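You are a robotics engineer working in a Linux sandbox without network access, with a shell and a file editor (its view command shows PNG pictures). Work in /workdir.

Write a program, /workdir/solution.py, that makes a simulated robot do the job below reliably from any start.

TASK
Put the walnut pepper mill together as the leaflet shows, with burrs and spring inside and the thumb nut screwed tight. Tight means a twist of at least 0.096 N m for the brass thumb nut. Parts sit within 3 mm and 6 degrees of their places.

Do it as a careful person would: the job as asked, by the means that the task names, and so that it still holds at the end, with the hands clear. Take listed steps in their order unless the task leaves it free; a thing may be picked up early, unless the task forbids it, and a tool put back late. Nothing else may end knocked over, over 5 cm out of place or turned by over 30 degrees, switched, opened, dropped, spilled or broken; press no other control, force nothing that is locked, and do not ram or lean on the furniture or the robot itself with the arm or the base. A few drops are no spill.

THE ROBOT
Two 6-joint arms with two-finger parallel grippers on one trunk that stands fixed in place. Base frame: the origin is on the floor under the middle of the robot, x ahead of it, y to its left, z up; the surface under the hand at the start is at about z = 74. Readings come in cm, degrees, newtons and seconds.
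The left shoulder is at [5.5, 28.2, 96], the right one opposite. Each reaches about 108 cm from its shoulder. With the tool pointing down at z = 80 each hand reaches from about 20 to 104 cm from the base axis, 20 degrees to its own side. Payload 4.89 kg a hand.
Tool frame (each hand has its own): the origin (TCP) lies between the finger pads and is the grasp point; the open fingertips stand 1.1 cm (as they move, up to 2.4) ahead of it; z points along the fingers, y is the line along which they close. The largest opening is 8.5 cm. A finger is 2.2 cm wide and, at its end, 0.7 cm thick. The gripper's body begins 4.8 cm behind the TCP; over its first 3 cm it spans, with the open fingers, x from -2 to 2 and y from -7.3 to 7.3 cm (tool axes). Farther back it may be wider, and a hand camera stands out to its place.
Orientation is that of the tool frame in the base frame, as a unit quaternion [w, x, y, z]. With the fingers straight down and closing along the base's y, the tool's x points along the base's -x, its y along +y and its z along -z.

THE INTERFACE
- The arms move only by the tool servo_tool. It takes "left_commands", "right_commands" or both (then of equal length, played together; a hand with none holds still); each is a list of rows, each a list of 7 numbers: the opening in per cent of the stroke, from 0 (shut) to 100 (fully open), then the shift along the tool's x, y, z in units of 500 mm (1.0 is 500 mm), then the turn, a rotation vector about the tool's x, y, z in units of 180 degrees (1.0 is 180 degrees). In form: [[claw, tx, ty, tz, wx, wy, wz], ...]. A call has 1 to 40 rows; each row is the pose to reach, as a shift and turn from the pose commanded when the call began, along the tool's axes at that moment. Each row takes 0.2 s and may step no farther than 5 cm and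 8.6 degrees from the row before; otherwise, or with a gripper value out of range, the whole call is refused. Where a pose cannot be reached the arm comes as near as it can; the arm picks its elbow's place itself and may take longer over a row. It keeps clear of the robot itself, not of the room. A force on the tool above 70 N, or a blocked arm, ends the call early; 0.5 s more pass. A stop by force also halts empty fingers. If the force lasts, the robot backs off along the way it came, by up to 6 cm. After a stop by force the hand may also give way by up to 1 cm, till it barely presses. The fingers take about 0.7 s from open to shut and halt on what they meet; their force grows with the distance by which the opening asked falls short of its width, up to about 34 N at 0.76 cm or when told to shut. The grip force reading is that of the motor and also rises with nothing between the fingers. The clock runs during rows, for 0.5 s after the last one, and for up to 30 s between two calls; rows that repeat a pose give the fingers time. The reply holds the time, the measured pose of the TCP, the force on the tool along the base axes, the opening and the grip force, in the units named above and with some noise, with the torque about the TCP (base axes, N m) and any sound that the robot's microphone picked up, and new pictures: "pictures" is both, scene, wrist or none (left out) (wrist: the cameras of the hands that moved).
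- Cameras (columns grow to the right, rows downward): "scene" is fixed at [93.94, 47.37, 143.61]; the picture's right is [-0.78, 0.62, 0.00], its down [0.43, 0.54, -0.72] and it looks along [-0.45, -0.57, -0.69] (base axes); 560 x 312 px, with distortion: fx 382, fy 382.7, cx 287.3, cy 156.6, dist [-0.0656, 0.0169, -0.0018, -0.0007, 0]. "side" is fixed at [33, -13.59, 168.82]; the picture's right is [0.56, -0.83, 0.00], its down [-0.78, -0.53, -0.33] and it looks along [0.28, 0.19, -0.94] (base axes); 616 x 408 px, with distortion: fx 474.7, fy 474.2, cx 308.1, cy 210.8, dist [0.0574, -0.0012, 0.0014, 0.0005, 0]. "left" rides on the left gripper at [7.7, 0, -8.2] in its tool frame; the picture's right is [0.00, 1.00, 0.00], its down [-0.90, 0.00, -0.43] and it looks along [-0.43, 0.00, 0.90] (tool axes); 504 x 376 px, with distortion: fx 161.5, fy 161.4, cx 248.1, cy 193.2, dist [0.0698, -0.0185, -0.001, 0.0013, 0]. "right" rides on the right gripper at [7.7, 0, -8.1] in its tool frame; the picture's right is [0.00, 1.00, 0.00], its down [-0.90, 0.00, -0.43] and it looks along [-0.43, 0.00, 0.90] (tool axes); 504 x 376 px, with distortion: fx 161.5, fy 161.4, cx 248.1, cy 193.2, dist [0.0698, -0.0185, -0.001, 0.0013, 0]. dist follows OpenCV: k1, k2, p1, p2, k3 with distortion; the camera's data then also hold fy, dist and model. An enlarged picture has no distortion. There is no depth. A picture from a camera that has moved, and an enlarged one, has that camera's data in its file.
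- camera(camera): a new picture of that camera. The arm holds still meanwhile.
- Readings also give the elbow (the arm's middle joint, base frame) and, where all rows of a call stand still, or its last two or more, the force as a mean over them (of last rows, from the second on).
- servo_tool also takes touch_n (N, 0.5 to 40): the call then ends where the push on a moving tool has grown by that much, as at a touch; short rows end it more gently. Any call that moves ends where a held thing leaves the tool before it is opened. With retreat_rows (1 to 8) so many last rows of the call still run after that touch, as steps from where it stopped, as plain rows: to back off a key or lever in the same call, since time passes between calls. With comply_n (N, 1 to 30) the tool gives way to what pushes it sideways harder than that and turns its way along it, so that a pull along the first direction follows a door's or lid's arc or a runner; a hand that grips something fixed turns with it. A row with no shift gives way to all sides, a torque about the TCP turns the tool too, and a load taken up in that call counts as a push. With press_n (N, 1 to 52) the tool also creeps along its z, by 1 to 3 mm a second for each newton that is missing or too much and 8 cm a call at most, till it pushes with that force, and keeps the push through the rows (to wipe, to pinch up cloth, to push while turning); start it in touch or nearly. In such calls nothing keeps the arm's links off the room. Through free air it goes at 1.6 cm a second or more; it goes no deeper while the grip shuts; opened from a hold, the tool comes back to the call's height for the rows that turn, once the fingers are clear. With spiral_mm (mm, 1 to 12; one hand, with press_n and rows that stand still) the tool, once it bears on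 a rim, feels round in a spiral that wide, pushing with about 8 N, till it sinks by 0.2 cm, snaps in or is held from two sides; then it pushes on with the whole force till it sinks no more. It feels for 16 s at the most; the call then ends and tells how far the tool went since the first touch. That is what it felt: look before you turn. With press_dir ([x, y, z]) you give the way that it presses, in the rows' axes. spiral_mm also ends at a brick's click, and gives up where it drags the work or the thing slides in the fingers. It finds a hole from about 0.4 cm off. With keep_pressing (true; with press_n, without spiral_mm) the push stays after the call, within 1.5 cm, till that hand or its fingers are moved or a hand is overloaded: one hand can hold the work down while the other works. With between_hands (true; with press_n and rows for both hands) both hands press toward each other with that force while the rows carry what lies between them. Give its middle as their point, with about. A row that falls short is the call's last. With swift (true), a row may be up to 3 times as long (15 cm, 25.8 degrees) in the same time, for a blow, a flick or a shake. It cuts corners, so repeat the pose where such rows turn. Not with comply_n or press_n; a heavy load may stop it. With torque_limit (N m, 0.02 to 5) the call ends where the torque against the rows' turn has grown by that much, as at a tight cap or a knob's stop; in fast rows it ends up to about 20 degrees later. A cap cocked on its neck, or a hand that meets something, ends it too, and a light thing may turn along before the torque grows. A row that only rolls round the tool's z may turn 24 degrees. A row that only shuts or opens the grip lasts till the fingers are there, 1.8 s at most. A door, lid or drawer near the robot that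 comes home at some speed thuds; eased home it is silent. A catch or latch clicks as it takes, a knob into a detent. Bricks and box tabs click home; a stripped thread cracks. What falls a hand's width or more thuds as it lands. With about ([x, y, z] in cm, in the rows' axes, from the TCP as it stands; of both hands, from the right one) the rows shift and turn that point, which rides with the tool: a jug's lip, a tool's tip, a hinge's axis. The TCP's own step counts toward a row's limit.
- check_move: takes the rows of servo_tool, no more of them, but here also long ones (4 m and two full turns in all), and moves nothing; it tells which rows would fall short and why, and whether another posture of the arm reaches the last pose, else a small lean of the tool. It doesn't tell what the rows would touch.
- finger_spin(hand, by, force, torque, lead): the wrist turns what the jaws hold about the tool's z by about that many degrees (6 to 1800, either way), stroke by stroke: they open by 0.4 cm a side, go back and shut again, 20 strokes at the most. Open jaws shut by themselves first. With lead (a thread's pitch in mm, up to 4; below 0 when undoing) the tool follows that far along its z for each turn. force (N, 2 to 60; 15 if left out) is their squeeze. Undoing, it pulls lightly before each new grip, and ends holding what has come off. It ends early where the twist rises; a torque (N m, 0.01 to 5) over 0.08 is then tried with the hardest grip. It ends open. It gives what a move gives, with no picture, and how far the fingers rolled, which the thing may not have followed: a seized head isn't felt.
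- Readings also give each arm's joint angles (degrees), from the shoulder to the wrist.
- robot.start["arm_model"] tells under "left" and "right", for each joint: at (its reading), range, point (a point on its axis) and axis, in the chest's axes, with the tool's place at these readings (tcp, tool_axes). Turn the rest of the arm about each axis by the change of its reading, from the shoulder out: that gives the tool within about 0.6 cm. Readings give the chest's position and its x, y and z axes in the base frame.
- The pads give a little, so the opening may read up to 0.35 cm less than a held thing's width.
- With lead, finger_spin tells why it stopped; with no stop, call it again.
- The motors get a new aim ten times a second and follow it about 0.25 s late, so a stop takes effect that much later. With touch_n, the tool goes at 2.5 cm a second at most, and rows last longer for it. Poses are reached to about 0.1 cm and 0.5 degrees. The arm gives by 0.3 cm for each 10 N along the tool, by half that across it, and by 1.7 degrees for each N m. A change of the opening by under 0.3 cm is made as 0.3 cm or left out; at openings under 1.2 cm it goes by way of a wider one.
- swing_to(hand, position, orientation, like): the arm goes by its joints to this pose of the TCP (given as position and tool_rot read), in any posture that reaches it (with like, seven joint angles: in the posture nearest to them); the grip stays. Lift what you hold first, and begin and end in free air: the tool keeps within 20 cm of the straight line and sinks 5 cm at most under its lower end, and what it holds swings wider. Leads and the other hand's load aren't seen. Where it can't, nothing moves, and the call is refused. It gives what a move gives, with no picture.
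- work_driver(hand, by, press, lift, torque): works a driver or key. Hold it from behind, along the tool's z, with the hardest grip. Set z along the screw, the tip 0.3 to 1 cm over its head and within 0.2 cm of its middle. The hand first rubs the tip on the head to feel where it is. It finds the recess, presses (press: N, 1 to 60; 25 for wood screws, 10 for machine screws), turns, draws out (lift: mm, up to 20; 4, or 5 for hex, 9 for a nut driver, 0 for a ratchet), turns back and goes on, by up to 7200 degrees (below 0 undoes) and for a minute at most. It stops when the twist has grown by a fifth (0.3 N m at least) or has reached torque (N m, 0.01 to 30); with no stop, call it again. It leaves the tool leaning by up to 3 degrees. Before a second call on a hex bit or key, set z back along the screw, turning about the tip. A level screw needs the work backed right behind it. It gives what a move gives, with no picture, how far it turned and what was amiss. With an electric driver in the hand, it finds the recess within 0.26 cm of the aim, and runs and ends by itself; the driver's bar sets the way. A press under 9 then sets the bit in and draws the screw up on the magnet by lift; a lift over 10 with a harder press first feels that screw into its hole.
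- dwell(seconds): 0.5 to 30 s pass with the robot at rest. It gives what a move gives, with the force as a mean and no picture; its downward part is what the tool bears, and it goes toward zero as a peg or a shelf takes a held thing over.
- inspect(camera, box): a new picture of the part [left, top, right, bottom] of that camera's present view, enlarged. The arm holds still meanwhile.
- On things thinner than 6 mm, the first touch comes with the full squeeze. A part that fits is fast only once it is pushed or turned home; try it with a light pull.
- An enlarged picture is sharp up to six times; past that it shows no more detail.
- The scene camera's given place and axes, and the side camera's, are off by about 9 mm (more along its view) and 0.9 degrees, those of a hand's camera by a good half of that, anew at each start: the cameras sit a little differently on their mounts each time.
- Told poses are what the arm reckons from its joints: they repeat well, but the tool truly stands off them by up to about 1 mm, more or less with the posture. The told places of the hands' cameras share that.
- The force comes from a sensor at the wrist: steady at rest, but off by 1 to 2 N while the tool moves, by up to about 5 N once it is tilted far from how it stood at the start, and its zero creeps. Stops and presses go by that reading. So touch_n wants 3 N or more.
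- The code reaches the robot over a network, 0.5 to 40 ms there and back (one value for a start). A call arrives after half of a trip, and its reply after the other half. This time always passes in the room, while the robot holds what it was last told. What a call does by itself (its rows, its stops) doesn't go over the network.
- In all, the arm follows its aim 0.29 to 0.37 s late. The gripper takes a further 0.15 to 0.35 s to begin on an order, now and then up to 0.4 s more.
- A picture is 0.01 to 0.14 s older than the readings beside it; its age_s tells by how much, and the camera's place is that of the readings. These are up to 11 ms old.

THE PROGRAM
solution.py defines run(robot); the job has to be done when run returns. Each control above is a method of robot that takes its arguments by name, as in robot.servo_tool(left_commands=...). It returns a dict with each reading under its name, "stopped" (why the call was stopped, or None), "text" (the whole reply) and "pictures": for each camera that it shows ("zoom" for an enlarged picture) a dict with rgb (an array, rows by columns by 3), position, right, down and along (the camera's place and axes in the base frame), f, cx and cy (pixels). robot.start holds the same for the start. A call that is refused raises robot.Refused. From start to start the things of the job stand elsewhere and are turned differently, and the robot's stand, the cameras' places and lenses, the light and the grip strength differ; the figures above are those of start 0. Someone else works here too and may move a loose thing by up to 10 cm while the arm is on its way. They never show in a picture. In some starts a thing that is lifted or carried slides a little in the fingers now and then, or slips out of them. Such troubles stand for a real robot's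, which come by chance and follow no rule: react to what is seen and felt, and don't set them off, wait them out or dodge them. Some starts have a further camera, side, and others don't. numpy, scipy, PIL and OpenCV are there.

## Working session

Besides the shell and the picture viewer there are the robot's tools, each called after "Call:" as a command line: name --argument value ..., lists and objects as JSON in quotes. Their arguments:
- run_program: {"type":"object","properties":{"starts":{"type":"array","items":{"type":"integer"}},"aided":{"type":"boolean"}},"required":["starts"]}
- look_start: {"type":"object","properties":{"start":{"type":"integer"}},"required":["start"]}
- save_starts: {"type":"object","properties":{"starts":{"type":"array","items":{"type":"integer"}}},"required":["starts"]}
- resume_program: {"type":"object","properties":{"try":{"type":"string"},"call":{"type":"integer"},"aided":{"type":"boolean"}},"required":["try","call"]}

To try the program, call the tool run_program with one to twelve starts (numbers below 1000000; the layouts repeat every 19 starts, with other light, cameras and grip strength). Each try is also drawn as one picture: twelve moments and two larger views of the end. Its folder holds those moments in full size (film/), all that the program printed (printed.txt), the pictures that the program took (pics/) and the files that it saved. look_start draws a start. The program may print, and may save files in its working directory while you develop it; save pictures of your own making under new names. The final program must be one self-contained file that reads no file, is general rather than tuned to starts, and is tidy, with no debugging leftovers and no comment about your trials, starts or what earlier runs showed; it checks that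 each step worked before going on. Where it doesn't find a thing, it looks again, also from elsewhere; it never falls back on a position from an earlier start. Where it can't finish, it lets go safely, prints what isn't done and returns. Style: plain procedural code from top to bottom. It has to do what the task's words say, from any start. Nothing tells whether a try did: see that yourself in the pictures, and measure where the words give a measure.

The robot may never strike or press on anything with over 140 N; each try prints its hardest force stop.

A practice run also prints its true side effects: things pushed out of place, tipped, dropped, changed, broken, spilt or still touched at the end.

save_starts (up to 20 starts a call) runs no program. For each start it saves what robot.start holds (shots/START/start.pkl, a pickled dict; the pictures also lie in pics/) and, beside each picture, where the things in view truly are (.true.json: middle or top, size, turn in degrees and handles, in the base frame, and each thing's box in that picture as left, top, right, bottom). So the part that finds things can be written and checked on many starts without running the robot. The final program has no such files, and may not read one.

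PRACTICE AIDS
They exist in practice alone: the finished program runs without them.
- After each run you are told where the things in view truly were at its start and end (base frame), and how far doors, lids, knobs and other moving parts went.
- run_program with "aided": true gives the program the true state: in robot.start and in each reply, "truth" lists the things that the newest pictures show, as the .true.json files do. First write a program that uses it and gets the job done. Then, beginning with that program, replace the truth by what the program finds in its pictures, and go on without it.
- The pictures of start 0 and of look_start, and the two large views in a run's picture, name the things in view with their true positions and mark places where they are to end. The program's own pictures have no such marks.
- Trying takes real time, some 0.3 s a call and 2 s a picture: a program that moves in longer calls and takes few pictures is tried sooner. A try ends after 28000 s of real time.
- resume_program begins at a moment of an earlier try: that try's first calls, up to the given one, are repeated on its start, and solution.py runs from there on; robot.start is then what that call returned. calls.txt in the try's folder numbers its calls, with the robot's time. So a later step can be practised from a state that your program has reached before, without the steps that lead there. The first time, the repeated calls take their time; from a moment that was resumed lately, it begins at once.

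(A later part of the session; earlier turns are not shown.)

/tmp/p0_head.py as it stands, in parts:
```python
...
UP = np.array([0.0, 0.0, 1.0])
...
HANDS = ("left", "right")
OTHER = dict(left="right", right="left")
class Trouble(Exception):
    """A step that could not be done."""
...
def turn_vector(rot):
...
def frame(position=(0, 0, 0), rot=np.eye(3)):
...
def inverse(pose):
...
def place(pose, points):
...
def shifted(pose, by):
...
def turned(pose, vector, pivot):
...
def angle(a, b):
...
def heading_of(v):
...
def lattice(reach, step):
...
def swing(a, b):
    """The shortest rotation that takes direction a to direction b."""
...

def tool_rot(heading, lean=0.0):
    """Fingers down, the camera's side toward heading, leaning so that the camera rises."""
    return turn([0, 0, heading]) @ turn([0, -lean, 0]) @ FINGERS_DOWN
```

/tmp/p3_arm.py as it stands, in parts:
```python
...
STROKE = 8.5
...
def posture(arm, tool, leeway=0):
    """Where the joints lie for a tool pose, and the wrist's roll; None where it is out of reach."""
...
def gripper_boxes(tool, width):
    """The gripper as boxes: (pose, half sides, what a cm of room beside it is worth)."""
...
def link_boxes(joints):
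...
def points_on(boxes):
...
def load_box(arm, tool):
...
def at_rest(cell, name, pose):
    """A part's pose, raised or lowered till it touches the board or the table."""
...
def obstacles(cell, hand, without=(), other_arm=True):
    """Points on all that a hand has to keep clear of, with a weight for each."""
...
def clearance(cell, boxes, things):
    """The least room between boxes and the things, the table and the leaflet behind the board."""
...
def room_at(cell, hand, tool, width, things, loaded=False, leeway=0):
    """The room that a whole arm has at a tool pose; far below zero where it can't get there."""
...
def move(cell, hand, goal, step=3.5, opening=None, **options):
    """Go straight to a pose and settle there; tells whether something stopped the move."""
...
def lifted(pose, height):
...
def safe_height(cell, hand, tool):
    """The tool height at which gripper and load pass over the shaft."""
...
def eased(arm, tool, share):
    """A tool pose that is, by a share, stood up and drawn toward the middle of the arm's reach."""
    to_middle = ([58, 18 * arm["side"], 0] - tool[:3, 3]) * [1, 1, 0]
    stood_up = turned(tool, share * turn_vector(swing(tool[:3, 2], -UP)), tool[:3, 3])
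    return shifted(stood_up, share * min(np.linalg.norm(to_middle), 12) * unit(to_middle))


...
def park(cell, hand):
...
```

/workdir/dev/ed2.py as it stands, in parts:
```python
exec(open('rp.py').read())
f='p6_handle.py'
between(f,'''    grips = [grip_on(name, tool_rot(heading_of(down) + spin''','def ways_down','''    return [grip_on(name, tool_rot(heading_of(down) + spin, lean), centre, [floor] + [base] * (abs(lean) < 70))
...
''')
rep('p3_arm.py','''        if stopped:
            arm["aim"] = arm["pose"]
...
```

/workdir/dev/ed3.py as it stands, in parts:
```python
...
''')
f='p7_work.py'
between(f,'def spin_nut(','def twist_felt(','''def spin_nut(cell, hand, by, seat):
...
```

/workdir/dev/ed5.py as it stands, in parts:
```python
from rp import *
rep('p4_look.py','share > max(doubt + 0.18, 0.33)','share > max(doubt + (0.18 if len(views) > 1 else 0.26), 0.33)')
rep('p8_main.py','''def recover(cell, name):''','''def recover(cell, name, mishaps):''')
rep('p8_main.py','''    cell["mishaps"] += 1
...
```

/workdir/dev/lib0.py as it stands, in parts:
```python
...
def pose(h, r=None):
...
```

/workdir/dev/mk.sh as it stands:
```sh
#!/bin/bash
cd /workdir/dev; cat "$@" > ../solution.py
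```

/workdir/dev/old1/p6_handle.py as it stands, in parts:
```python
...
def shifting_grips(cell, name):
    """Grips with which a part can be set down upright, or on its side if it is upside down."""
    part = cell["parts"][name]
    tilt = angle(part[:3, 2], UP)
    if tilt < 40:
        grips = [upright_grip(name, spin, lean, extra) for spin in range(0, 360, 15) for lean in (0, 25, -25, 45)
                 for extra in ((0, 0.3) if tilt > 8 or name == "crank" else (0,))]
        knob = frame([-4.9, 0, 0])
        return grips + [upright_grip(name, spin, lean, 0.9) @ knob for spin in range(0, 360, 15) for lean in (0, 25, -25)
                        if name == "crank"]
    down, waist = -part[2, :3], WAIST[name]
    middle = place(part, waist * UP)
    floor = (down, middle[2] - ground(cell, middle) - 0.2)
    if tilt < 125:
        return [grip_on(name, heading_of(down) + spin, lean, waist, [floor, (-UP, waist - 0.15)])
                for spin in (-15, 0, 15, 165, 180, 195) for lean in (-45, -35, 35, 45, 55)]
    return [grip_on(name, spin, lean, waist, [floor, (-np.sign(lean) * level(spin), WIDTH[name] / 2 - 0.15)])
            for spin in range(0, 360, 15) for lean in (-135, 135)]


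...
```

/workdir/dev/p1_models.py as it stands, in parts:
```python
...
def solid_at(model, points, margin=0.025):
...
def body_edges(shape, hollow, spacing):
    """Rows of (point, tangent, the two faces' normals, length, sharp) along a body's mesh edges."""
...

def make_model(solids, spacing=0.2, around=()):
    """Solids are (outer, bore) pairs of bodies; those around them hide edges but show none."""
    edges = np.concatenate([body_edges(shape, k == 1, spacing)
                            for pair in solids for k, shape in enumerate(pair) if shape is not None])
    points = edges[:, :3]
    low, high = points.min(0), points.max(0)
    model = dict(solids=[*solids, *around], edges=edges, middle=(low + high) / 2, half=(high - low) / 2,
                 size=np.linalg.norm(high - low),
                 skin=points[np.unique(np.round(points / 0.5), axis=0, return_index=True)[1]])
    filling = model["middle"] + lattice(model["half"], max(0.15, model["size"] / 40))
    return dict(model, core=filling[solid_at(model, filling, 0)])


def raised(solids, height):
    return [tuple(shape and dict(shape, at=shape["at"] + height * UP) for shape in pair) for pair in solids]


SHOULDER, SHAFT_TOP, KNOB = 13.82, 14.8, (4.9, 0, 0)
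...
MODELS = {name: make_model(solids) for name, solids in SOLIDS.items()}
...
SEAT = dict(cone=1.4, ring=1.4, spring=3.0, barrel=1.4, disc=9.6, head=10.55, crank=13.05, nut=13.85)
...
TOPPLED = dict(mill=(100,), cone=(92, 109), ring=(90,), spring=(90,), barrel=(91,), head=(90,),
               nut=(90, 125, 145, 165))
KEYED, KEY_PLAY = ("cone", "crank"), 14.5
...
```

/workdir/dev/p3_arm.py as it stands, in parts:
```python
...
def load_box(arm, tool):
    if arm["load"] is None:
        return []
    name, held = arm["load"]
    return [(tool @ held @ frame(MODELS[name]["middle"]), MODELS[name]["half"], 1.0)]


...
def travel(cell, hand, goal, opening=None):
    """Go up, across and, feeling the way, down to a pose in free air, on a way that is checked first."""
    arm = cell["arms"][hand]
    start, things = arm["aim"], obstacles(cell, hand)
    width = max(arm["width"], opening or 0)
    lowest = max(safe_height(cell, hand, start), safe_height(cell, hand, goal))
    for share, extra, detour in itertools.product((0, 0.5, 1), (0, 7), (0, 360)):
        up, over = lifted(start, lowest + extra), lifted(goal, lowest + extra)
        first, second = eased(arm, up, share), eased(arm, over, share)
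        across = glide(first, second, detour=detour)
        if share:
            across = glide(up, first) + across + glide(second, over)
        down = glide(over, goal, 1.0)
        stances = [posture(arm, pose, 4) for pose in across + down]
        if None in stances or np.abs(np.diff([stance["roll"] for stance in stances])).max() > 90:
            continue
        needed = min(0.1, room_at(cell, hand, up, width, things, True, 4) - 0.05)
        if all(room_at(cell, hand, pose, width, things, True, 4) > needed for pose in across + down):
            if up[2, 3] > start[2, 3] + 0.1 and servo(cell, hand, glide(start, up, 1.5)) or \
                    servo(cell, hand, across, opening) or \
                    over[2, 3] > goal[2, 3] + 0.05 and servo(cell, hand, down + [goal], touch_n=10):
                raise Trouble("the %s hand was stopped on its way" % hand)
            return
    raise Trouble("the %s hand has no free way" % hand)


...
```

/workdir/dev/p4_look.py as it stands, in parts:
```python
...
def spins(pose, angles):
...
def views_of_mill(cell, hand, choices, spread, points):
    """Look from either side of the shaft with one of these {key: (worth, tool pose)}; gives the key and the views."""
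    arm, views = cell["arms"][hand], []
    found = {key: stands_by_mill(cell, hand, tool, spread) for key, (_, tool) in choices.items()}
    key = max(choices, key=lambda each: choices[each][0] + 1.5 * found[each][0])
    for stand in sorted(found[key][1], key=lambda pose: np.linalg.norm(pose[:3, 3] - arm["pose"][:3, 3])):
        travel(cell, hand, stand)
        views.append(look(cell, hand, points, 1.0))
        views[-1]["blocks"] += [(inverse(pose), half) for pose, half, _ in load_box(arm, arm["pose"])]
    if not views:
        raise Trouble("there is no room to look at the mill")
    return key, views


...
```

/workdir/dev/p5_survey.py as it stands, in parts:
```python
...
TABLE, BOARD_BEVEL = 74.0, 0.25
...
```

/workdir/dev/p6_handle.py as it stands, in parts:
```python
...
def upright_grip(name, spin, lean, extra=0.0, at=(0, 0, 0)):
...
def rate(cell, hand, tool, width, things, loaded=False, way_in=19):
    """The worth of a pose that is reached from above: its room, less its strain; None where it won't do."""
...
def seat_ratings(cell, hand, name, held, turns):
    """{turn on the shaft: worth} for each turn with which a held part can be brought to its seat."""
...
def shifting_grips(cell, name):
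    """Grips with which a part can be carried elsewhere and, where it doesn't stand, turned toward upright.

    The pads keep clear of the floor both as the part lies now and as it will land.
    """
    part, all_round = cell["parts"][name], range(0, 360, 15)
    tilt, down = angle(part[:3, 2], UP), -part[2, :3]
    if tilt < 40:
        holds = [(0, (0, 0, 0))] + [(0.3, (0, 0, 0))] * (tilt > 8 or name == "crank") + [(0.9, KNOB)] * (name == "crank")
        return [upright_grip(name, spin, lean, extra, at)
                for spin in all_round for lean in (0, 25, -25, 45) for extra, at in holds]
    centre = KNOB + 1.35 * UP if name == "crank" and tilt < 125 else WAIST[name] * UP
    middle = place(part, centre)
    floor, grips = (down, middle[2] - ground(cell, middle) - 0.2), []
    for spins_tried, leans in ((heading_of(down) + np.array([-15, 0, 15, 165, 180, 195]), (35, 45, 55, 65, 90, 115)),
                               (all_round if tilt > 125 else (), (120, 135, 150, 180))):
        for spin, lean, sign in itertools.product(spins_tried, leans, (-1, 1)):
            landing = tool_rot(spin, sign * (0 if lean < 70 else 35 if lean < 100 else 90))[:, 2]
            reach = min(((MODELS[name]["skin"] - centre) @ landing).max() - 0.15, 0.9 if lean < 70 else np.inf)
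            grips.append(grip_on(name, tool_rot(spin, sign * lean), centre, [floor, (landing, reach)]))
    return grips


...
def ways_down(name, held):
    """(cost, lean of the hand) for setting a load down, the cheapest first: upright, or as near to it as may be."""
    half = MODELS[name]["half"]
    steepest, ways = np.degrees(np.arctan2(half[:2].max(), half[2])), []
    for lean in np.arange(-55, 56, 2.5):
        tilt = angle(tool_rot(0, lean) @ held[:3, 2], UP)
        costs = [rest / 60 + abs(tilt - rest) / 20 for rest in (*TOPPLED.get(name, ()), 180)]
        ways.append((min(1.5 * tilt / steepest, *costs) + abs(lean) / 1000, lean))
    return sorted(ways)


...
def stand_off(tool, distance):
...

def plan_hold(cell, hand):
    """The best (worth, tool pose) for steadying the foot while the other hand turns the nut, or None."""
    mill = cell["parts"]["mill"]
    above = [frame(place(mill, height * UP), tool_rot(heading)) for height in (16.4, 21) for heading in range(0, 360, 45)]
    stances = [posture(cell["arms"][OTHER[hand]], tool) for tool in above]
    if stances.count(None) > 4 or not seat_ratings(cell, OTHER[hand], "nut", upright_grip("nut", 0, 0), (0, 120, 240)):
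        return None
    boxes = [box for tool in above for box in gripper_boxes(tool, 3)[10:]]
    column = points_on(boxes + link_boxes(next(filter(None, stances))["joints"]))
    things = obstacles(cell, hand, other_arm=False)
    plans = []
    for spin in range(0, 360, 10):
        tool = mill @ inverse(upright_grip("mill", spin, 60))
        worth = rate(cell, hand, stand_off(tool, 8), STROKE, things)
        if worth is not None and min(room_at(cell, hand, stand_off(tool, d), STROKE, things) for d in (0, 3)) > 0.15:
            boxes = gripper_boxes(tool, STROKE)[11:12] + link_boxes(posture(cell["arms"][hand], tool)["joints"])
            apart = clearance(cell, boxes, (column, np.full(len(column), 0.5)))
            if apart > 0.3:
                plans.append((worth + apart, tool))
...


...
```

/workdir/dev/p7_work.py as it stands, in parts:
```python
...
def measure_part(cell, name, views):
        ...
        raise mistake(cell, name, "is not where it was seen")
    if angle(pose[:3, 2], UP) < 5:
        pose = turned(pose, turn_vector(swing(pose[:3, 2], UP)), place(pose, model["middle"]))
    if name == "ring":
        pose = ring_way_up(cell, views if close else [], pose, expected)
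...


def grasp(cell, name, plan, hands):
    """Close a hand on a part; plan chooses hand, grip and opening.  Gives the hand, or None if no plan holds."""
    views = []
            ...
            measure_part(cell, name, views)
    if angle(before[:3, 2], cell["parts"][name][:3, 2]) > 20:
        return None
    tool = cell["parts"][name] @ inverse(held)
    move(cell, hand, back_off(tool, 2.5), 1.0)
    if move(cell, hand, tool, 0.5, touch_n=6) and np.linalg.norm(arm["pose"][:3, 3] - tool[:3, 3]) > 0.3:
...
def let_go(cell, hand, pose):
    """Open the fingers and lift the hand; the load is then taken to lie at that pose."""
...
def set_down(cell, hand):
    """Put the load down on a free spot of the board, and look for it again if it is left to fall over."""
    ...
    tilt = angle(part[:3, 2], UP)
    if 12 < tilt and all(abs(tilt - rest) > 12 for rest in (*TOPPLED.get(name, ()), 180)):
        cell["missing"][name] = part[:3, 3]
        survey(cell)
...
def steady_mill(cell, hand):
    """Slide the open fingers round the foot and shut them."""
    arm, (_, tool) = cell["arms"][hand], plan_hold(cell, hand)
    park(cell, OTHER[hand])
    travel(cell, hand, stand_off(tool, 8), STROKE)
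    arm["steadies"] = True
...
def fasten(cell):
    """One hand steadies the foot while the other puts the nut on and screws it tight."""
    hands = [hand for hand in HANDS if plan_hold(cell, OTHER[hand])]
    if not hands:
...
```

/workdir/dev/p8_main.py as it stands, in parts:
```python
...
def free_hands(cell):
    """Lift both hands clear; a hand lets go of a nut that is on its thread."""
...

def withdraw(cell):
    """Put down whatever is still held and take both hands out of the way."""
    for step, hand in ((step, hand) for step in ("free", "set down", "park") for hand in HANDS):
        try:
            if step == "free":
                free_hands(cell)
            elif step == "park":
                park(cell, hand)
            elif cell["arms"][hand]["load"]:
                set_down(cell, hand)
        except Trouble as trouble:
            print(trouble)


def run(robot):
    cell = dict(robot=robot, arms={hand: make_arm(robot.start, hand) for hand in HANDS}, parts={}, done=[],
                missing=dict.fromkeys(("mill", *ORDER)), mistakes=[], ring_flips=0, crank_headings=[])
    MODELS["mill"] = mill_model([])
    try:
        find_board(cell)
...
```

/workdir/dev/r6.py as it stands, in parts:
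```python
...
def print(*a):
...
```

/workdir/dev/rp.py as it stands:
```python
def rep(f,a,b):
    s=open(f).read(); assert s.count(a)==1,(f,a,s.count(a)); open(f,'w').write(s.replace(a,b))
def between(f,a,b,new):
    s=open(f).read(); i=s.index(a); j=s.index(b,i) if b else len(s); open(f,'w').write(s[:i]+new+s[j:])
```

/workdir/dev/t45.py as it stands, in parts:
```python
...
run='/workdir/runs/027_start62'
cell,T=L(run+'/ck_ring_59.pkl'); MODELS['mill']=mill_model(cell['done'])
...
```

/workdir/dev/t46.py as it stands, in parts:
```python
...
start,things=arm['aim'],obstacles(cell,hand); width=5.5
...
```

```bash
cd /workdir/dev; mkdir -p bak27; cp p[0-9]_*.py bak27/; cat > e50.py <<'EOF'
from rp import *
between('p6_handle.py','def plan_hold(cell, hand):',None,'''def holds(cell, hand):
    """(worth, tool pose) for each way to steady the foot while the other hand turns the nut."""
    mill, turner = cell["parts"]["mill"], OTHER[hand]
    above = [frame(place(mill, z * UP), tool_rot(heading)) for z in (16.4, 21) for heading in range(0, 360, 45)]
    stances = [posture(cell["arms"][turner], tool) for tool in above]
    if stances.count(None) > 4 or not seat_ratings(cell, turner, "nut", upright_grip("nut", 0, 0), (0, 120, 240)):
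        return
    boxes = [box for tool in above for box in gripper_boxes(tool, 3)[10:]]
    column = points_on(boxes + link_boxes(next(filter(None, stances))["joints"]))
    things = obstacles(cell, hand, other_arm=False)
    for lean, heading in itertools.product((60, 55, 50), range(0, 360, 5)):
        tool = frame(mill[:3, 3]) @ inverse(upright_grip("mill", heading, lean))
        worth = rate(cell, hand, stand_off(tool, 8), STROKE, things)
        if worth is not None and min(room_at(cell, hand, stand_off(tool, d), STROKE, things) for d in (0, 3)) > 0.15:
            boxes = gripper_boxes(tool, STROKE)[11:12] + link_boxes(posture(cell["arms"][hand], tool)["joints"])
            apart = clearance(cell, boxes, (column, np.full(len(column), 0.5)))
            if apart > 0.3:
                yield worth + apart + lean / 20, tool


def crank_headings(cell):
    """The ways in which the crank may point so that a hand can still steady the mill for the nut."""
    headings = []
    for mill in spins(cell["parts"]["mill"], (0,) if "crank" in cell["done"] else (0, 90, 180, 270)):
        built = {name: mill @ frame(SEAT[name] * UP) for name in ("barrel", "head", "crank")}
        if any(any(holds(dict(cell, parts=dict(built, mill=mill)), hand)) for hand in HANDS):
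            headings.append(heading_of(mill[:3, 0]))
    return headings


''')
rep('p7_work.py','''    arm, (_, tool) = cell["arms"][hand], plan_hold(cell, hand)
    park(cell, OTHER[hand])
''','''    arm, (_, tool) = cell["arms"][hand], max(holds(cell, hand), key=lambda hold: hold[0], default=(0, None))
    if tool is None:
        raise Trouble("there is no room to steady the mill")
    park(cell, OTHER[hand])
''')
rep('p7_work.py','if plan_hold(cell, OTHER[hand])]','if any(holds(cell, OTHER[hand]))]')
rep('p7_work.py','''    if angle(before[:3, 2], cell["parts"][name][:3, 2]) > 20:
        return None
    tool = cell["parts"][name] @ inverse(held)
''','''    part = cell["parts"][name]
    twin = nearest_twin(cell, name, part, before)
    if angle(before[:3, 2], twin[:3, 2]) > 20 or angle(before[:3, 0], twin[:3, 0]) > 50:
        return None
    tool = twin @ inverse(held)
    held = inverse(tool) @ part
''')
rep('p7_work.py','''def grasp(cell, name, plan, hands):''','''def nearest_twin(cell, name, pose, other):
    """Of the turns about its bore that make no odds to a grip, the one that brings a part nearest to another pose."""
    with_crank = name == "crank" or name == "mill" and "crank" in cell["done"]
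    period = 360 if with_crank else 90 if name in KEYED and pose[2, 2] > 0.7 else 2
    return max(spins(pose, range(0, 360, period)), key=lambda twin: twin[:3, 0] @ other[:3, 0])


def grasp(cell, name, plan, hands):''')
between('p1_models.py','def make_model(','def raised(','''def bounds(points):
    low, high = points.min(0), points.max(0)
    return (low + high) / 2, (high - low) / 2


def make_model(solids, spacing=0.2, around=()):
    """Solids are (outer, bore) pairs of bodies; those around them hide edges but show none."""
    pieces = [np.concatenate([body_edges(shape, k == 1, spacing) for k, shape in enumerate(pair) if shape is not None])
              for pair in solids]
    edges = np.concatenate(pieces)
    points = edges[:, :3]
    middle, half = bounds(points)
    model = dict(solids=[*solids, *around], edges=edges, middle=middle, half=half, size=2 * np.linalg.norm(half),
                 boxes=[bounds(piece[:, :3]) for piece in pieces],
                 skin=points[np.unique(np.round(points / 0.5), axis=0, return_index=True)[1]])
    filling = middle + lattice(half, max(0.15, model["size"] / 40))
    return dict(model, core=filling[solid_at(model, filling, 0)])


''')
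rep('p3_arm.py','''    return [(tool @ held @ frame(MODELS[name]["middle"]), MODELS[name]["half"], 1.0)]''','''    return [(tool @ held @ frame(middle), half, 1.0) for middle, half in MODELS[name]["boxes"]]''')
rep('p3_arm.py','''    """Go up, across and, feeling the way, down to a pose in free air, on a way that is checked first."""''','''    """Go up, across and, feeling the way, down to a pose in free air, on a way that is checked first.

    The mill is carried low where there is room for that.
    """''')
rep('p3_arm.py','''    lowest = max(safe_height(cell, hand, start), safe_height(cell, hand, goal))
    for share, extra, detour in itertools.product((0, 0.5, 1), (0, 7), (0, 360)):
        up, over = lifted(start, lowest + extra), lifted(goal, lowest + extra)
''','''    safe = max(safe_height(cell, hand, start), safe_height(cell, hand, goal))
    low = [max(start[2, 3], goal[2, 3] + 1)] if arm["load"] and arm["load"][0] == "mill" else []
    for share, height, detour in itertools.product((0, 0.5, 1), low + [safe, safe + 7], (0, 360)):
        up, over = lifted(start, height), lifted(goal, height)
''')
rep('p3_arm.py','''        needed = min(0.1, room_at(cell, hand, up, width, things, True, 4) - 0.05)
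''','''        needed = 0.6 if height < safe else min(0.1, room_at(cell, hand, up, width, things, True, 4) - 0.05)
''')
for f in ('p3_arm.py','p4_look.py'):
    s=open(f).read(); open(f,'w').write(s.replace('load_box(','load_boxes('))
between('p8_main.py','def withdraw(','def run(','''def withdraw(cell):
    """Put down whatever is still held, on a free spot or else right below, and take both hands out of the way."""
    for step, hand in itertools.product(("free", "set down", "lower", "park"), HANDS):
        arm = cell["arms"][hand]
        try:
            if step == "free":
                free_hands(cell)
            elif step == "park":
                park(cell, hand)
            elif arm["load"] and step == "set down":
                set_down(cell, hand)
            elif arm["load"]:
                move(cell, hand, shifted(arm["aim"], (TABLE + 2 - arm["aim"][2, 3]) * UP), 0.5, touch_n=4)
                let_go(cell, hand, arm["pose"] @ arm["load"][1])
        except Trouble as trouble:
            print(trouble)


''')
EOF
python e50.py; sed -i 's/load_box(/load_boxes(/g' t25.py; cat dv.py | head -30; ./mk.sh p[0-9]_*.py dbg.py r6.py; export OMP_NUM_THREADS=1; time python t45.py; python t46.py
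```

```text
import os,sys,pickle,glob,time
import numpy as np
np.set_printoptions(precision=3, suppress=True, linewidth=160)
for _f in sorted(glob.glob('/workdir/dev/p[0-9]_*.py')): exec(compile(open(_f).read(),_f,'exec'))
from PIL import Image, ImageDraw
def L(f): return pickle.load(open(f,'rb'))
CAL0={'right':np.array([0.235,0.55,0.236,0.049,-0.192,-0.327]),'left':np.array([-0.594,0.104,0.82,-0.369,0.243,-0.157])}
def told(z):
    u,s,v=np.linalg.svd(np.array([z['right'],z['down'],z['along']]).T); return frame(z['position'],u@v)
def V(z,cal=CAL0,blocks=()):
    c=cal[z['cam']]
    return make_view(z['rgb'],told(z)@frame(c[:3],turn(c[3:])),z['f'],z['cx'],z['cy'],blocks)
def draw(view,items,s=1.0,text='',crop=None,gamma=0.7):
    im=np.uint8(255*(np.clip(view['image'],0,255)/255)**gamma)
    o=np.zeros(2)
    if crop is not None:
        c,half=crop; u,d=project(view,c); h=half*view['f']/d; o=u-h; s=s/(2*h)
        im=cv2.warpAffine(im,np.array([[s,0,-o[0]*s+s/2-.5],[0,s,-o[1]*s+s/2-.5]]),(int(round(2*h*s)),)*2,flags=cv2.INTER_CUBIC)
    elif s!=1: im=cv2.resize(im,None,fx=s,fy=s,interpolation=cv2.INTER_CUBIC)
    m=Image.fromarray(im); d=ImageDraw.Draw(m)
    for model,pose in items:
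        P,u,n,l=outline(model,pose,view)
        if len(P)<3: continue
        g,w=nearest_edges(view,u,n,1.5)
        for a,b,ww in zip((u-o+.5)*s-.5,n,w):
            t=b[::-1]*[1,-1]*1.2
            d.line([tuple(a-t),tuple(a+t)],fill=(0,255,0) if ww>.4 else (255,0,0))
    d.text((3,3),text,fill=(255,0,255))
    return m
def grid(ims,cols,out='/workdir/pics/s.png'):
75.0 [-130.  -40.   50.  140.]
75.1 [-130.  -40.   50.  140.]
75.2 [-130.  -40.   50.  140.]
75.3 [-130.  -40.   50.  140.]
0 [61.8 -2.1] [-3.512  4.54 ] [4, 4, 4] True
1 [70.8 15.9] [10.388 11.04 ] [4, 4, 4] True
2 [66.6 17.9] [-3.412  7.94 ] [4, 4, 4] True
3 [ 61.7 -18.6] [-3.612 -6.96 ] [4, 4, 4] True
4 [61.3  1.3] [-3.012 -0.36 ] [4, 4, 4] True
5 [73.9 13.2] [ 8.588 16.54 ] [4, 4, 4] True
6 [62.1 18.9] [-3.212 15.54 ] [4, 4, 4] True
7 [76.2  4.6] [10.888 16.24 ] [4, 4, 4] True
8 [57.7 -2.4] [-2.612 -5.76 ] [4, 4, 4] True
9 [ 66.1 -15.3] [ -4.212 -13.66 ] [4, 4, 4] True
10 [ 56.8 -29.7] [ -3.512 -28.06 ] [4, 4, 4] False
11 [84.1 18.8] [ 8.788 15.44 ] [4, 4, 4] True
12 [57.5 -8.6] [-3.012 -0.36 ] [4, 4, 4] True
13 [83.2 11.7] [ 7.888 13.34 ] [4, 4, 4] True
14 [67.3  3. ] [-3.012 -0.36 ] [4, 4, 4] True
15 [ 63.1 -13.1] [-2.212 -1.46 ] [4, 4, 4] True
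16 [67.3 -2. ] [-3.012 -0.36 ] [4, 4, 4] True
17 [61.7 -4.2] [-3.612 -2.56 ] [4, 4, 4] True
18 [69.2  7.9] [ 8.888 14.54 ] [4, 4, 4] True
start [70.605  8.879 81.403] [ 0.173  0.291 -0.941] 174 goal [61.42   6.667 80.484] [ 0.045 -0.255 -0.966] 100 part z [ 0.171 -0.97  -0.174] lowest 96.86411596454758
   0 0 n 32 bad []
   0 360 n 64 bad [26, 27, 28] [65.298  7.601 96.864] no posture
   1 0 n 37 bad []
   1 360 n 69 bad [29, 30, 31] [59.179 17.147 96.864] no posture
real	0m31.011s
user	0m30.500s
sys	0m0.176s
```

```bash
cd /workdir/dev; export OMP_NUM_THREADS=1; (python dry.py "[10,5,11,12]" 0 0 0 > d1.txt 2>&1 &) ; python dry.py "[29,16,18,3]" 0.1 0 0 > d2.txt 2>&1; sleep 20; cat d1.txt d2.txt
```

```text
10 10 PRINT the mill is put together | t 843 calls 242 cpu 43 moves mill slips 0
5 5 PRINT the mill is put together | t 922 calls 263 cpu 42 moves nut nut slips 0
11 11 PRINT the mill is put together | t 917 calls 260 cpu 35 moves cone cone slips 0
      8 x !! room -0.18 left [84.1   18.8   91.814] None w 3.0
      4 x !! room -0.18 left [84.1   18.8   92.014] None w 3.0
12 12 PRINT the mill is put together | t 847 calls 242 cpu 38 moves ring slips 0
10 29 PRINT the mill is put together | t 1093 calls 345 cpu 68 moves mill nut slips 5
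16 16 PRINT the mill is put together | t 958 calls 283 cpu 48 moves cone cone ring slips 1
18 18 PRINT not done: nut | t 1370 calls 565 cpu 247 moves barrel head head crank nut nut slips 9
      1 x !! room -0.33 left [57.501 -0.482 84.062] None w 0
      1 x !! room -2.28 right [61.512 -5.368 77.09 ] crank w 1.7799999999999994
      1 x !! room -2.01 right [61.512 -5.368 77.09 ] None w 2.9799999999999995
      1 x !! room -0.26 right [68.485  8.16  77.481] None w 8.5
      11 x PRINT the nut lies where no hand can get at it
3 3 PRINT the mill is put together | t 954 calls 285 cpu 57 moves ring ring nut slips 1
```

```bash
cd /workdir/dev; export OMP_NUM_THREADS=1; python dry.py "[18]" 0.1 1 0 2>&1 | head -70 | cut -c1-170
```

```text
   29 took cone left tilt 0 lean 28
   61 seated cone from 0.8
   69 PRINT the cone is on
   82 took ring left tilt 0 lean 28
  108 seated ring from 0.85
  116 PRINT the ring is on
  136 took spring right tilt 0 lean 28
  167 seated spring from 0.0
  174 PRINT the spring is on
  191 took barrel left tilt 91 lean 57
  205 SLIP barrel [59.966 -1.68  84.   ] tilt 180
  205 PRINT the barrel has slipped out of the fingers
  207 !! room -0.33 left [57.501 -0.482 84.062] None w 0
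  232 took barrel right tilt 180 lean 45
  245 SLIP barrel [50.734  3.301 78.014] tilt 91
  245 PRINT the barrel has slipped out of the fingers
  286 took barrel left tilt 91 lean 57
  304 put barrel [57.8 -1.  75.2] tilt 0 -> 0
  317 took barrel left tilt 0 lean 0
  343 seated barrel from 0.0
  349 PRINT the barrel is on
  361 took disc left tilt 0 lean 0
  381 seated disc from 0.45
  387 PRINT the disc is on
  404 took head right tilt 0 lean 0
  408 SLIP head [ 64.842 -15.504  77.838] tilt 90
  408 PRINT the head has slipped out of the fingers
  435 took head right tilt 90 lean 29
  439 SLIP head [ 64.266 -13.065  77.7  ] tilt 180
  439 PRINT the head has slipped out of the fingers
  472 took head right tilt 180 lean 45
  490 put head [62.017 -6.231 77.838] tilt 90 -> 90
  509 took head right tilt 90 lean 47
  527 put head [57.8 -1.  75.2] tilt 0 -> 0
  548 took head left tilt 0 lean 0
  569 seated head from -0.0
  575 PRINT the head is on
  593 took crank right tilt 0 lean 28
  597 SLIP crank [ 44.376 -40.397  74.89 ] tilt 90
  597 PRINT the crank has slipped out of the fingers
  628 took crank right tilt 90 lean 25
  640 SLIP crank [ 60.653 -11.751  76.203] tilt 163
  640 PRINT the crank has slipped out of the fingers
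  674 took crank right tilt 163 lean 48
  692 !! room -2.28 right [61.512 -5.368 77.09 ] crank w 1.7799999999999994
  693 put crank [62.211 -9.332 75.2  ] tilt 65 -> 0
  693 !! room -2.01 right [61.512 -5.368 77.09 ] None w 2.9799999999999995
  723 took crank right tilt 0 lean 28
  751 seated crank from 0.0
  757 PRINT the crank is on
  775 took nut left tilt 0 lean 0
  776 SLIP nut [ 53.142 -16.825  77.12 ] tilt 180
  776 PRINT the nut has slipped out of the fingers
  804 took nut right tilt 180 lean 45
  806 SLIP nut [ 52.27  -17.314  77.12 ] tilt 180
  806 PRINT the nut has slipped out of the fingers
  841 took nut right tilt 180 lean 45
  859 put nut [61.967 -5.945 76.2  ] tilt 90 -> 90
  879 took nut right tilt 90 lean 35
  897 put nut [57.8 -1.  75.2] tilt 0 -> 0
  918 took nut left tilt 0 lean 0
  945 SLIP nut [71.531 11.647 77.12 ] tilt 180
  945 PRINT the nut has slipped out of the fingers
  949 !! room -0.26 right [68.485  8.16  77.481] None w 8.5
  975 PRINT the nut lies where no hand can get at it
  993 PRINT the nut lies where no hand can get at it
 1029 PRINT the nut lies where no hand can get at it
 1069 PRINT the nut lies where no hand can get at it
 1104 PRINT the nut lies where no hand can get at it
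 1144 PRINT the nut lies where no hand can get at it
```

```bash
cd /workdir/dev; export OMP_NUM_THREADS=1; cat > e51.py <<'EOF'
from rp import *
rep('p6_handle.py','''        holds = [(0, (0, 0, 0))] + [(0.3, (0, 0, 0))] * (tilt > 8 or name == "crank") + [(0.9, KNOB)] * (name == "crank")
        return [upright_grip(name, spin, lean, extra, at)
                for spin in all_round for lean in (0, 25, -25, 45) for extra, at in holds]
''','''        crank = name == "crank"
        points = [(0, (0, 0, 0))] + [(0.3, (0, 0, 0))] * (tilt > 8 or crank) + [(0.9, KNOB)] * crank
        leans = (25, 45, 60) if name == "mill" else (0, 25, -25, 45)
        return [upright_grip(name, spin, lean, extra, at)
                for spin in all_round for lean in leans for extra, at in points]
''')
EOF
python e51.py; (python dry.py "[10,29,48]" 0 1 0 2>&1 | grep -i "mill\|!!" | cut -c1-170 > d1.txt &);  python dry.py "[18]" 0.1 1 0 2>&1 | tail -n +62 | cut -c1-170; cat d1.txt
```

```text
  945 SLIP nut [71.531 11.647 77.12 ] tilt 180
  945 PRINT the nut has slipped out of the fingers
  949 !! room -0.26 right [68.485  8.16  77.481] None w 8.5
  992 took mill left tilt 0 lean 60
 1002 put mill [60.989  2.158 75.2  ] tilt 5 -> 0
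 1016 took mill left tilt 0 lean 60
 1026 put mill [63.093  0.224 75.2  ] tilt 5 -> 0
 1040 took mill left tilt 0 lean 60
 1049 put mill [59.434  0.365 75.2  ] tilt 5 -> 0
 1064 took mill left tilt 0 lean 60
 1074 put mill [63.434  0.365 75.2  ] tilt 5 -> 0
 1088 took mill left tilt 0 lean 60
 1098 put mill [59.8    0.413 75.2  ] tilt 5 -> 0
 1112 took mill left tilt 0 lean 60
 1121 put mill [63.8    0.413 75.2  ] tilt 5 -> 0
 1136 took mill left tilt 0 lean 60
 1145 put mill [59.677  2.408 75.2  ] tilt 5 -> 0
 1160 took mill left tilt 0 lean 60
 1169 put mill [61.434  0.365 75.2  ] tilt 5 -> 0
 1183 took mill left tilt 0 lean 60
 1193 put mill [61.434 -1.635 75.2  ] tilt 5 -> 0
 1207 took mill left tilt 0 lean 60
 1216 put mill [62.989  4.158 75.2  ] tilt 5 -> 0
 1231 took mill left tilt 0 lean 60
 1241 put mill [60.989  2.158 75.2  ] tilt 5 -> 0
 1255 took mill left tilt 0 lean 60
 1264 put mill [63.093  0.224 75.2  ] tilt 5 -> 0
 1279 took mill left tilt 0 lean 60
 1288 put mill [59.434  0.365 75.2  ] tilt 5 -> 0
 1303 took mill left tilt 0 lean 60
 1312 put mill [63.434  0.365 75.2  ] tilt 5 -> 0
 1327 took mill left tilt 0 lean 60
 1337 put mill [59.8    0.413 75.2  ] tilt 5 -> 0
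 1351 took mill left tilt 0 lean 60
 1360 put mill [63.8    0.413 75.2  ] tilt 5 -> 0
 1375 took mill left tilt 0 lean 60
 1384 put mill [59.677  2.408 75.2  ] tilt 5 -> 0
 1399 took mill left tilt 0 lean 60
 1408 put mill [61.434  0.365 75.2  ] tilt 5 -> 0
 1423 took mill left tilt 0 lean 60
 1432 put mill [61.434 -1.635 75.2  ] tilt 5 -> 0
 1446 took mill left tilt 0 lean 60
 1456 put mill [62.989  4.158 75.2  ] tilt 5 -> 0
 1471 took mill left tilt 0 lean 60
 1480 put mill [60.989  2.158 75.2  ] tilt 5 -> 0
 1494 took mill left tilt 0 lean 60
 1504 put mill [63.093  0.224 75.2  ] tilt 5 -> 0
 1507 PRINT the nut could not be put on
 1511 PRINT not done: nut
18 18 PRINT not done: nut | t 1511 calls 688 cpu 208 moves barrel head head crank nut nut mill mill mill mill mill mill mill mill mill mill mill mill mill mill mill mill 
      1 x !! room -0.33 left [57.501 -0.482 84.062] None w 0
      1 x !! room -2.28 right [61.512 -5.368 77.09 ] crank w 1.7799999999999994
      1 x !! room -2.01 right [61.512 -5.368 77.09 ] None w 2.9799999999999995
      1 x !! room -0.26 right [68.485  8.16  77.481] None w 8.5
      1 x PRINT the nut could not be put on
   28 took mill right tilt 0 lean 45
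   40 put mill [57.8  4.  75.2] tilt 0 -> 0
  843 PRINT the mill is put together
10 10 PRINT the mill is put together | t 843 calls 242 cpu 44 moves mill slips 0
   28 took mill right tilt 0 lean 45
   40 put mill [57.8  4.  75.2] tilt 0 -> 0
  843 PRINT the mill is put together
10 29 PRINT the mill is put together | t 843 calls 242 cpu 43 moves mill slips 0
   28 took mill right tilt 0 lean 45
   40 put mill [57.8  4.  75.2] tilt 0 -> 0
  843 PRINT the mill is put together
10 48 PRINT the mill is put together | t 843 calls 242 cpu 41 moves mill slips 0
```

```bash
cd /workdir/dev; export OMP_NUM_THREADS=1; cat > e52.py <<'EOF'
from rp import *
rep('p6_handle.py','np.arange(-55, 56, 2.5)','np.arange(-60, 61, 2.5)')
rep('p7_work.py','''    if angle(pose[:3, 2], UP) < 5:
        pose = turned(pose, turn_vector(swing(pose[:3, 2], UP)), place(pose, model["middle"]))
''','''    if angle(pose[:3, 2], UP) < 5:
        pose = stood_up(pose, place(pose, model["middle"]))
''')
rep('p7_work.py','''    if 12 < tilt and all(abs(tilt - rest) > 12 for rest in (*TOPPLED.get(name, ()), 180)):
''','''    if tilt < 12:
        cell["parts"][name] = at_rest(cell, name, stood_up(part, part[:3, 3]))
    elif all(abs(tilt - rest) > 12 for rest in (*TOPPLED.get(name, ()), 180)):
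''')
rep('p0_head.py','''def tool_rot(''','''def stood_up(pose, pivot):
    return turned(pose, turn_vector(swing(pose[:3, 2], UP)), pivot)


def tool_rot(''')
rep('p3_arm.py','''    stood_up = turned(tool, share * turn_vector(swing(tool[:3, 2], -UP)), tool[:3, 3])
    return shifted(stood_up, share''','''    steeper = turned(tool, share * turn_vector(swing(tool[:3, 2], -UP)), tool[:3, 3])
    return shifted(steeper, share''')
EOF
python e52.py; (python dry.py "[30,31,35,37]" 0.05 0 2 2>&1  | cut -c1-170 > d1.txt &);  python dry.py "[18]" 0.1 1 0 2>&1 | tail -n +62 | cut -c1-170 | head -30; sleep 120; cat d1.txt
```

```text
  940 SLIP nut [71.531 11.647 77.12 ] tilt 180
  940 PRINT the nut has slipped out of the fingers
  945 !! room -0.26 right [68.485  8.16  77.481] None w 8.5
  988 took mill left tilt 0 lean 60
  996 put mill [61.434  2.365 75.2  ] tilt 0 -> 0
 1016 took nut left tilt 180 lean 45
 1034 put nut [65.967 15.945 76.2  ] tilt 90 -> 90
 1055 took nut left tilt 90 lean 0
 1066 SLIP nut [51.384 18.181 76.971] tilt 145
 1066 PRINT the nut has slipped out of the fingers
 1109 took nut left tilt 145 lean 55
 1127 SLIP nut [56.456 19.066 75.2  ] tilt 0
 1127 PRINT the nut has slipped out of the fingers
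 1160 took nut left tilt 0 lean 0
 1256 seated nut from 0.1
 1451 took nut left tilt 0 lean 0
 1517 seated nut from -0.0
 1517 PRINT the nut stands a twist of 0.00 N m
 1584 took nut left tilt 0 lean 0
 1595 seated nut from -0.0
 1595 PRINT the nut stands a twist of 0.20 N m
 1620 PRINT the nut is on
 1624 PRINT the mill is put together
18 18 PRINT the mill is put together | t 1624 calls 546 cpu 169 moves barrel head head crank nut nut mill nut slips 11
      1 x !! room -0.33 left [57.501 -0.482 84.062] None w 0
      1 x !! room -2.28 right [61.512 -5.368 77.09 ] crank w 1.7800000000000007
      1 x !! room -2.01 right [61.512 -5.368 77.09 ] None w 2.9800000000000004
      1 x !! room -0.26 right [68.485  8.16  77.481] None w 8.5
11 30 PRINT the mill is put together | t 992 calls 291 cpu 36 moves cone ring crank slips 1
      8 x !! room -0.18 left [84.1   18.8   91.814] None w 3.0
      4 x !! room -0.18 left [84.1   18.8   92.014] None w 3.0
12 31 PRINT the mill is put together | t 1124 calls 352 cpu 71 moves ring crank crank slips 4
      1 x !! room -2.28 right [68.288  1.768 77.09 ] crank w 1.779999999999999
      1 x !! room -2.01 right [68.288  1.768 77.09 ] None w 2.979999999999999
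16 35 PRINT the mill is put together | t 1015 calls 304 cpu 56 moves cone ring ring head slips 1
18 37 PRINT the mill is put together | t 1018 calls 307 cpu 48 moves spring barrel slips 3
```

```bash
cd /workdir/dev; ./mk.sh p[0-9]_*.py dbg.py r6.py; python -c "
import ast;ast.parse(open('/workdir/solution.py').read())"
```

```text
(no output)
```

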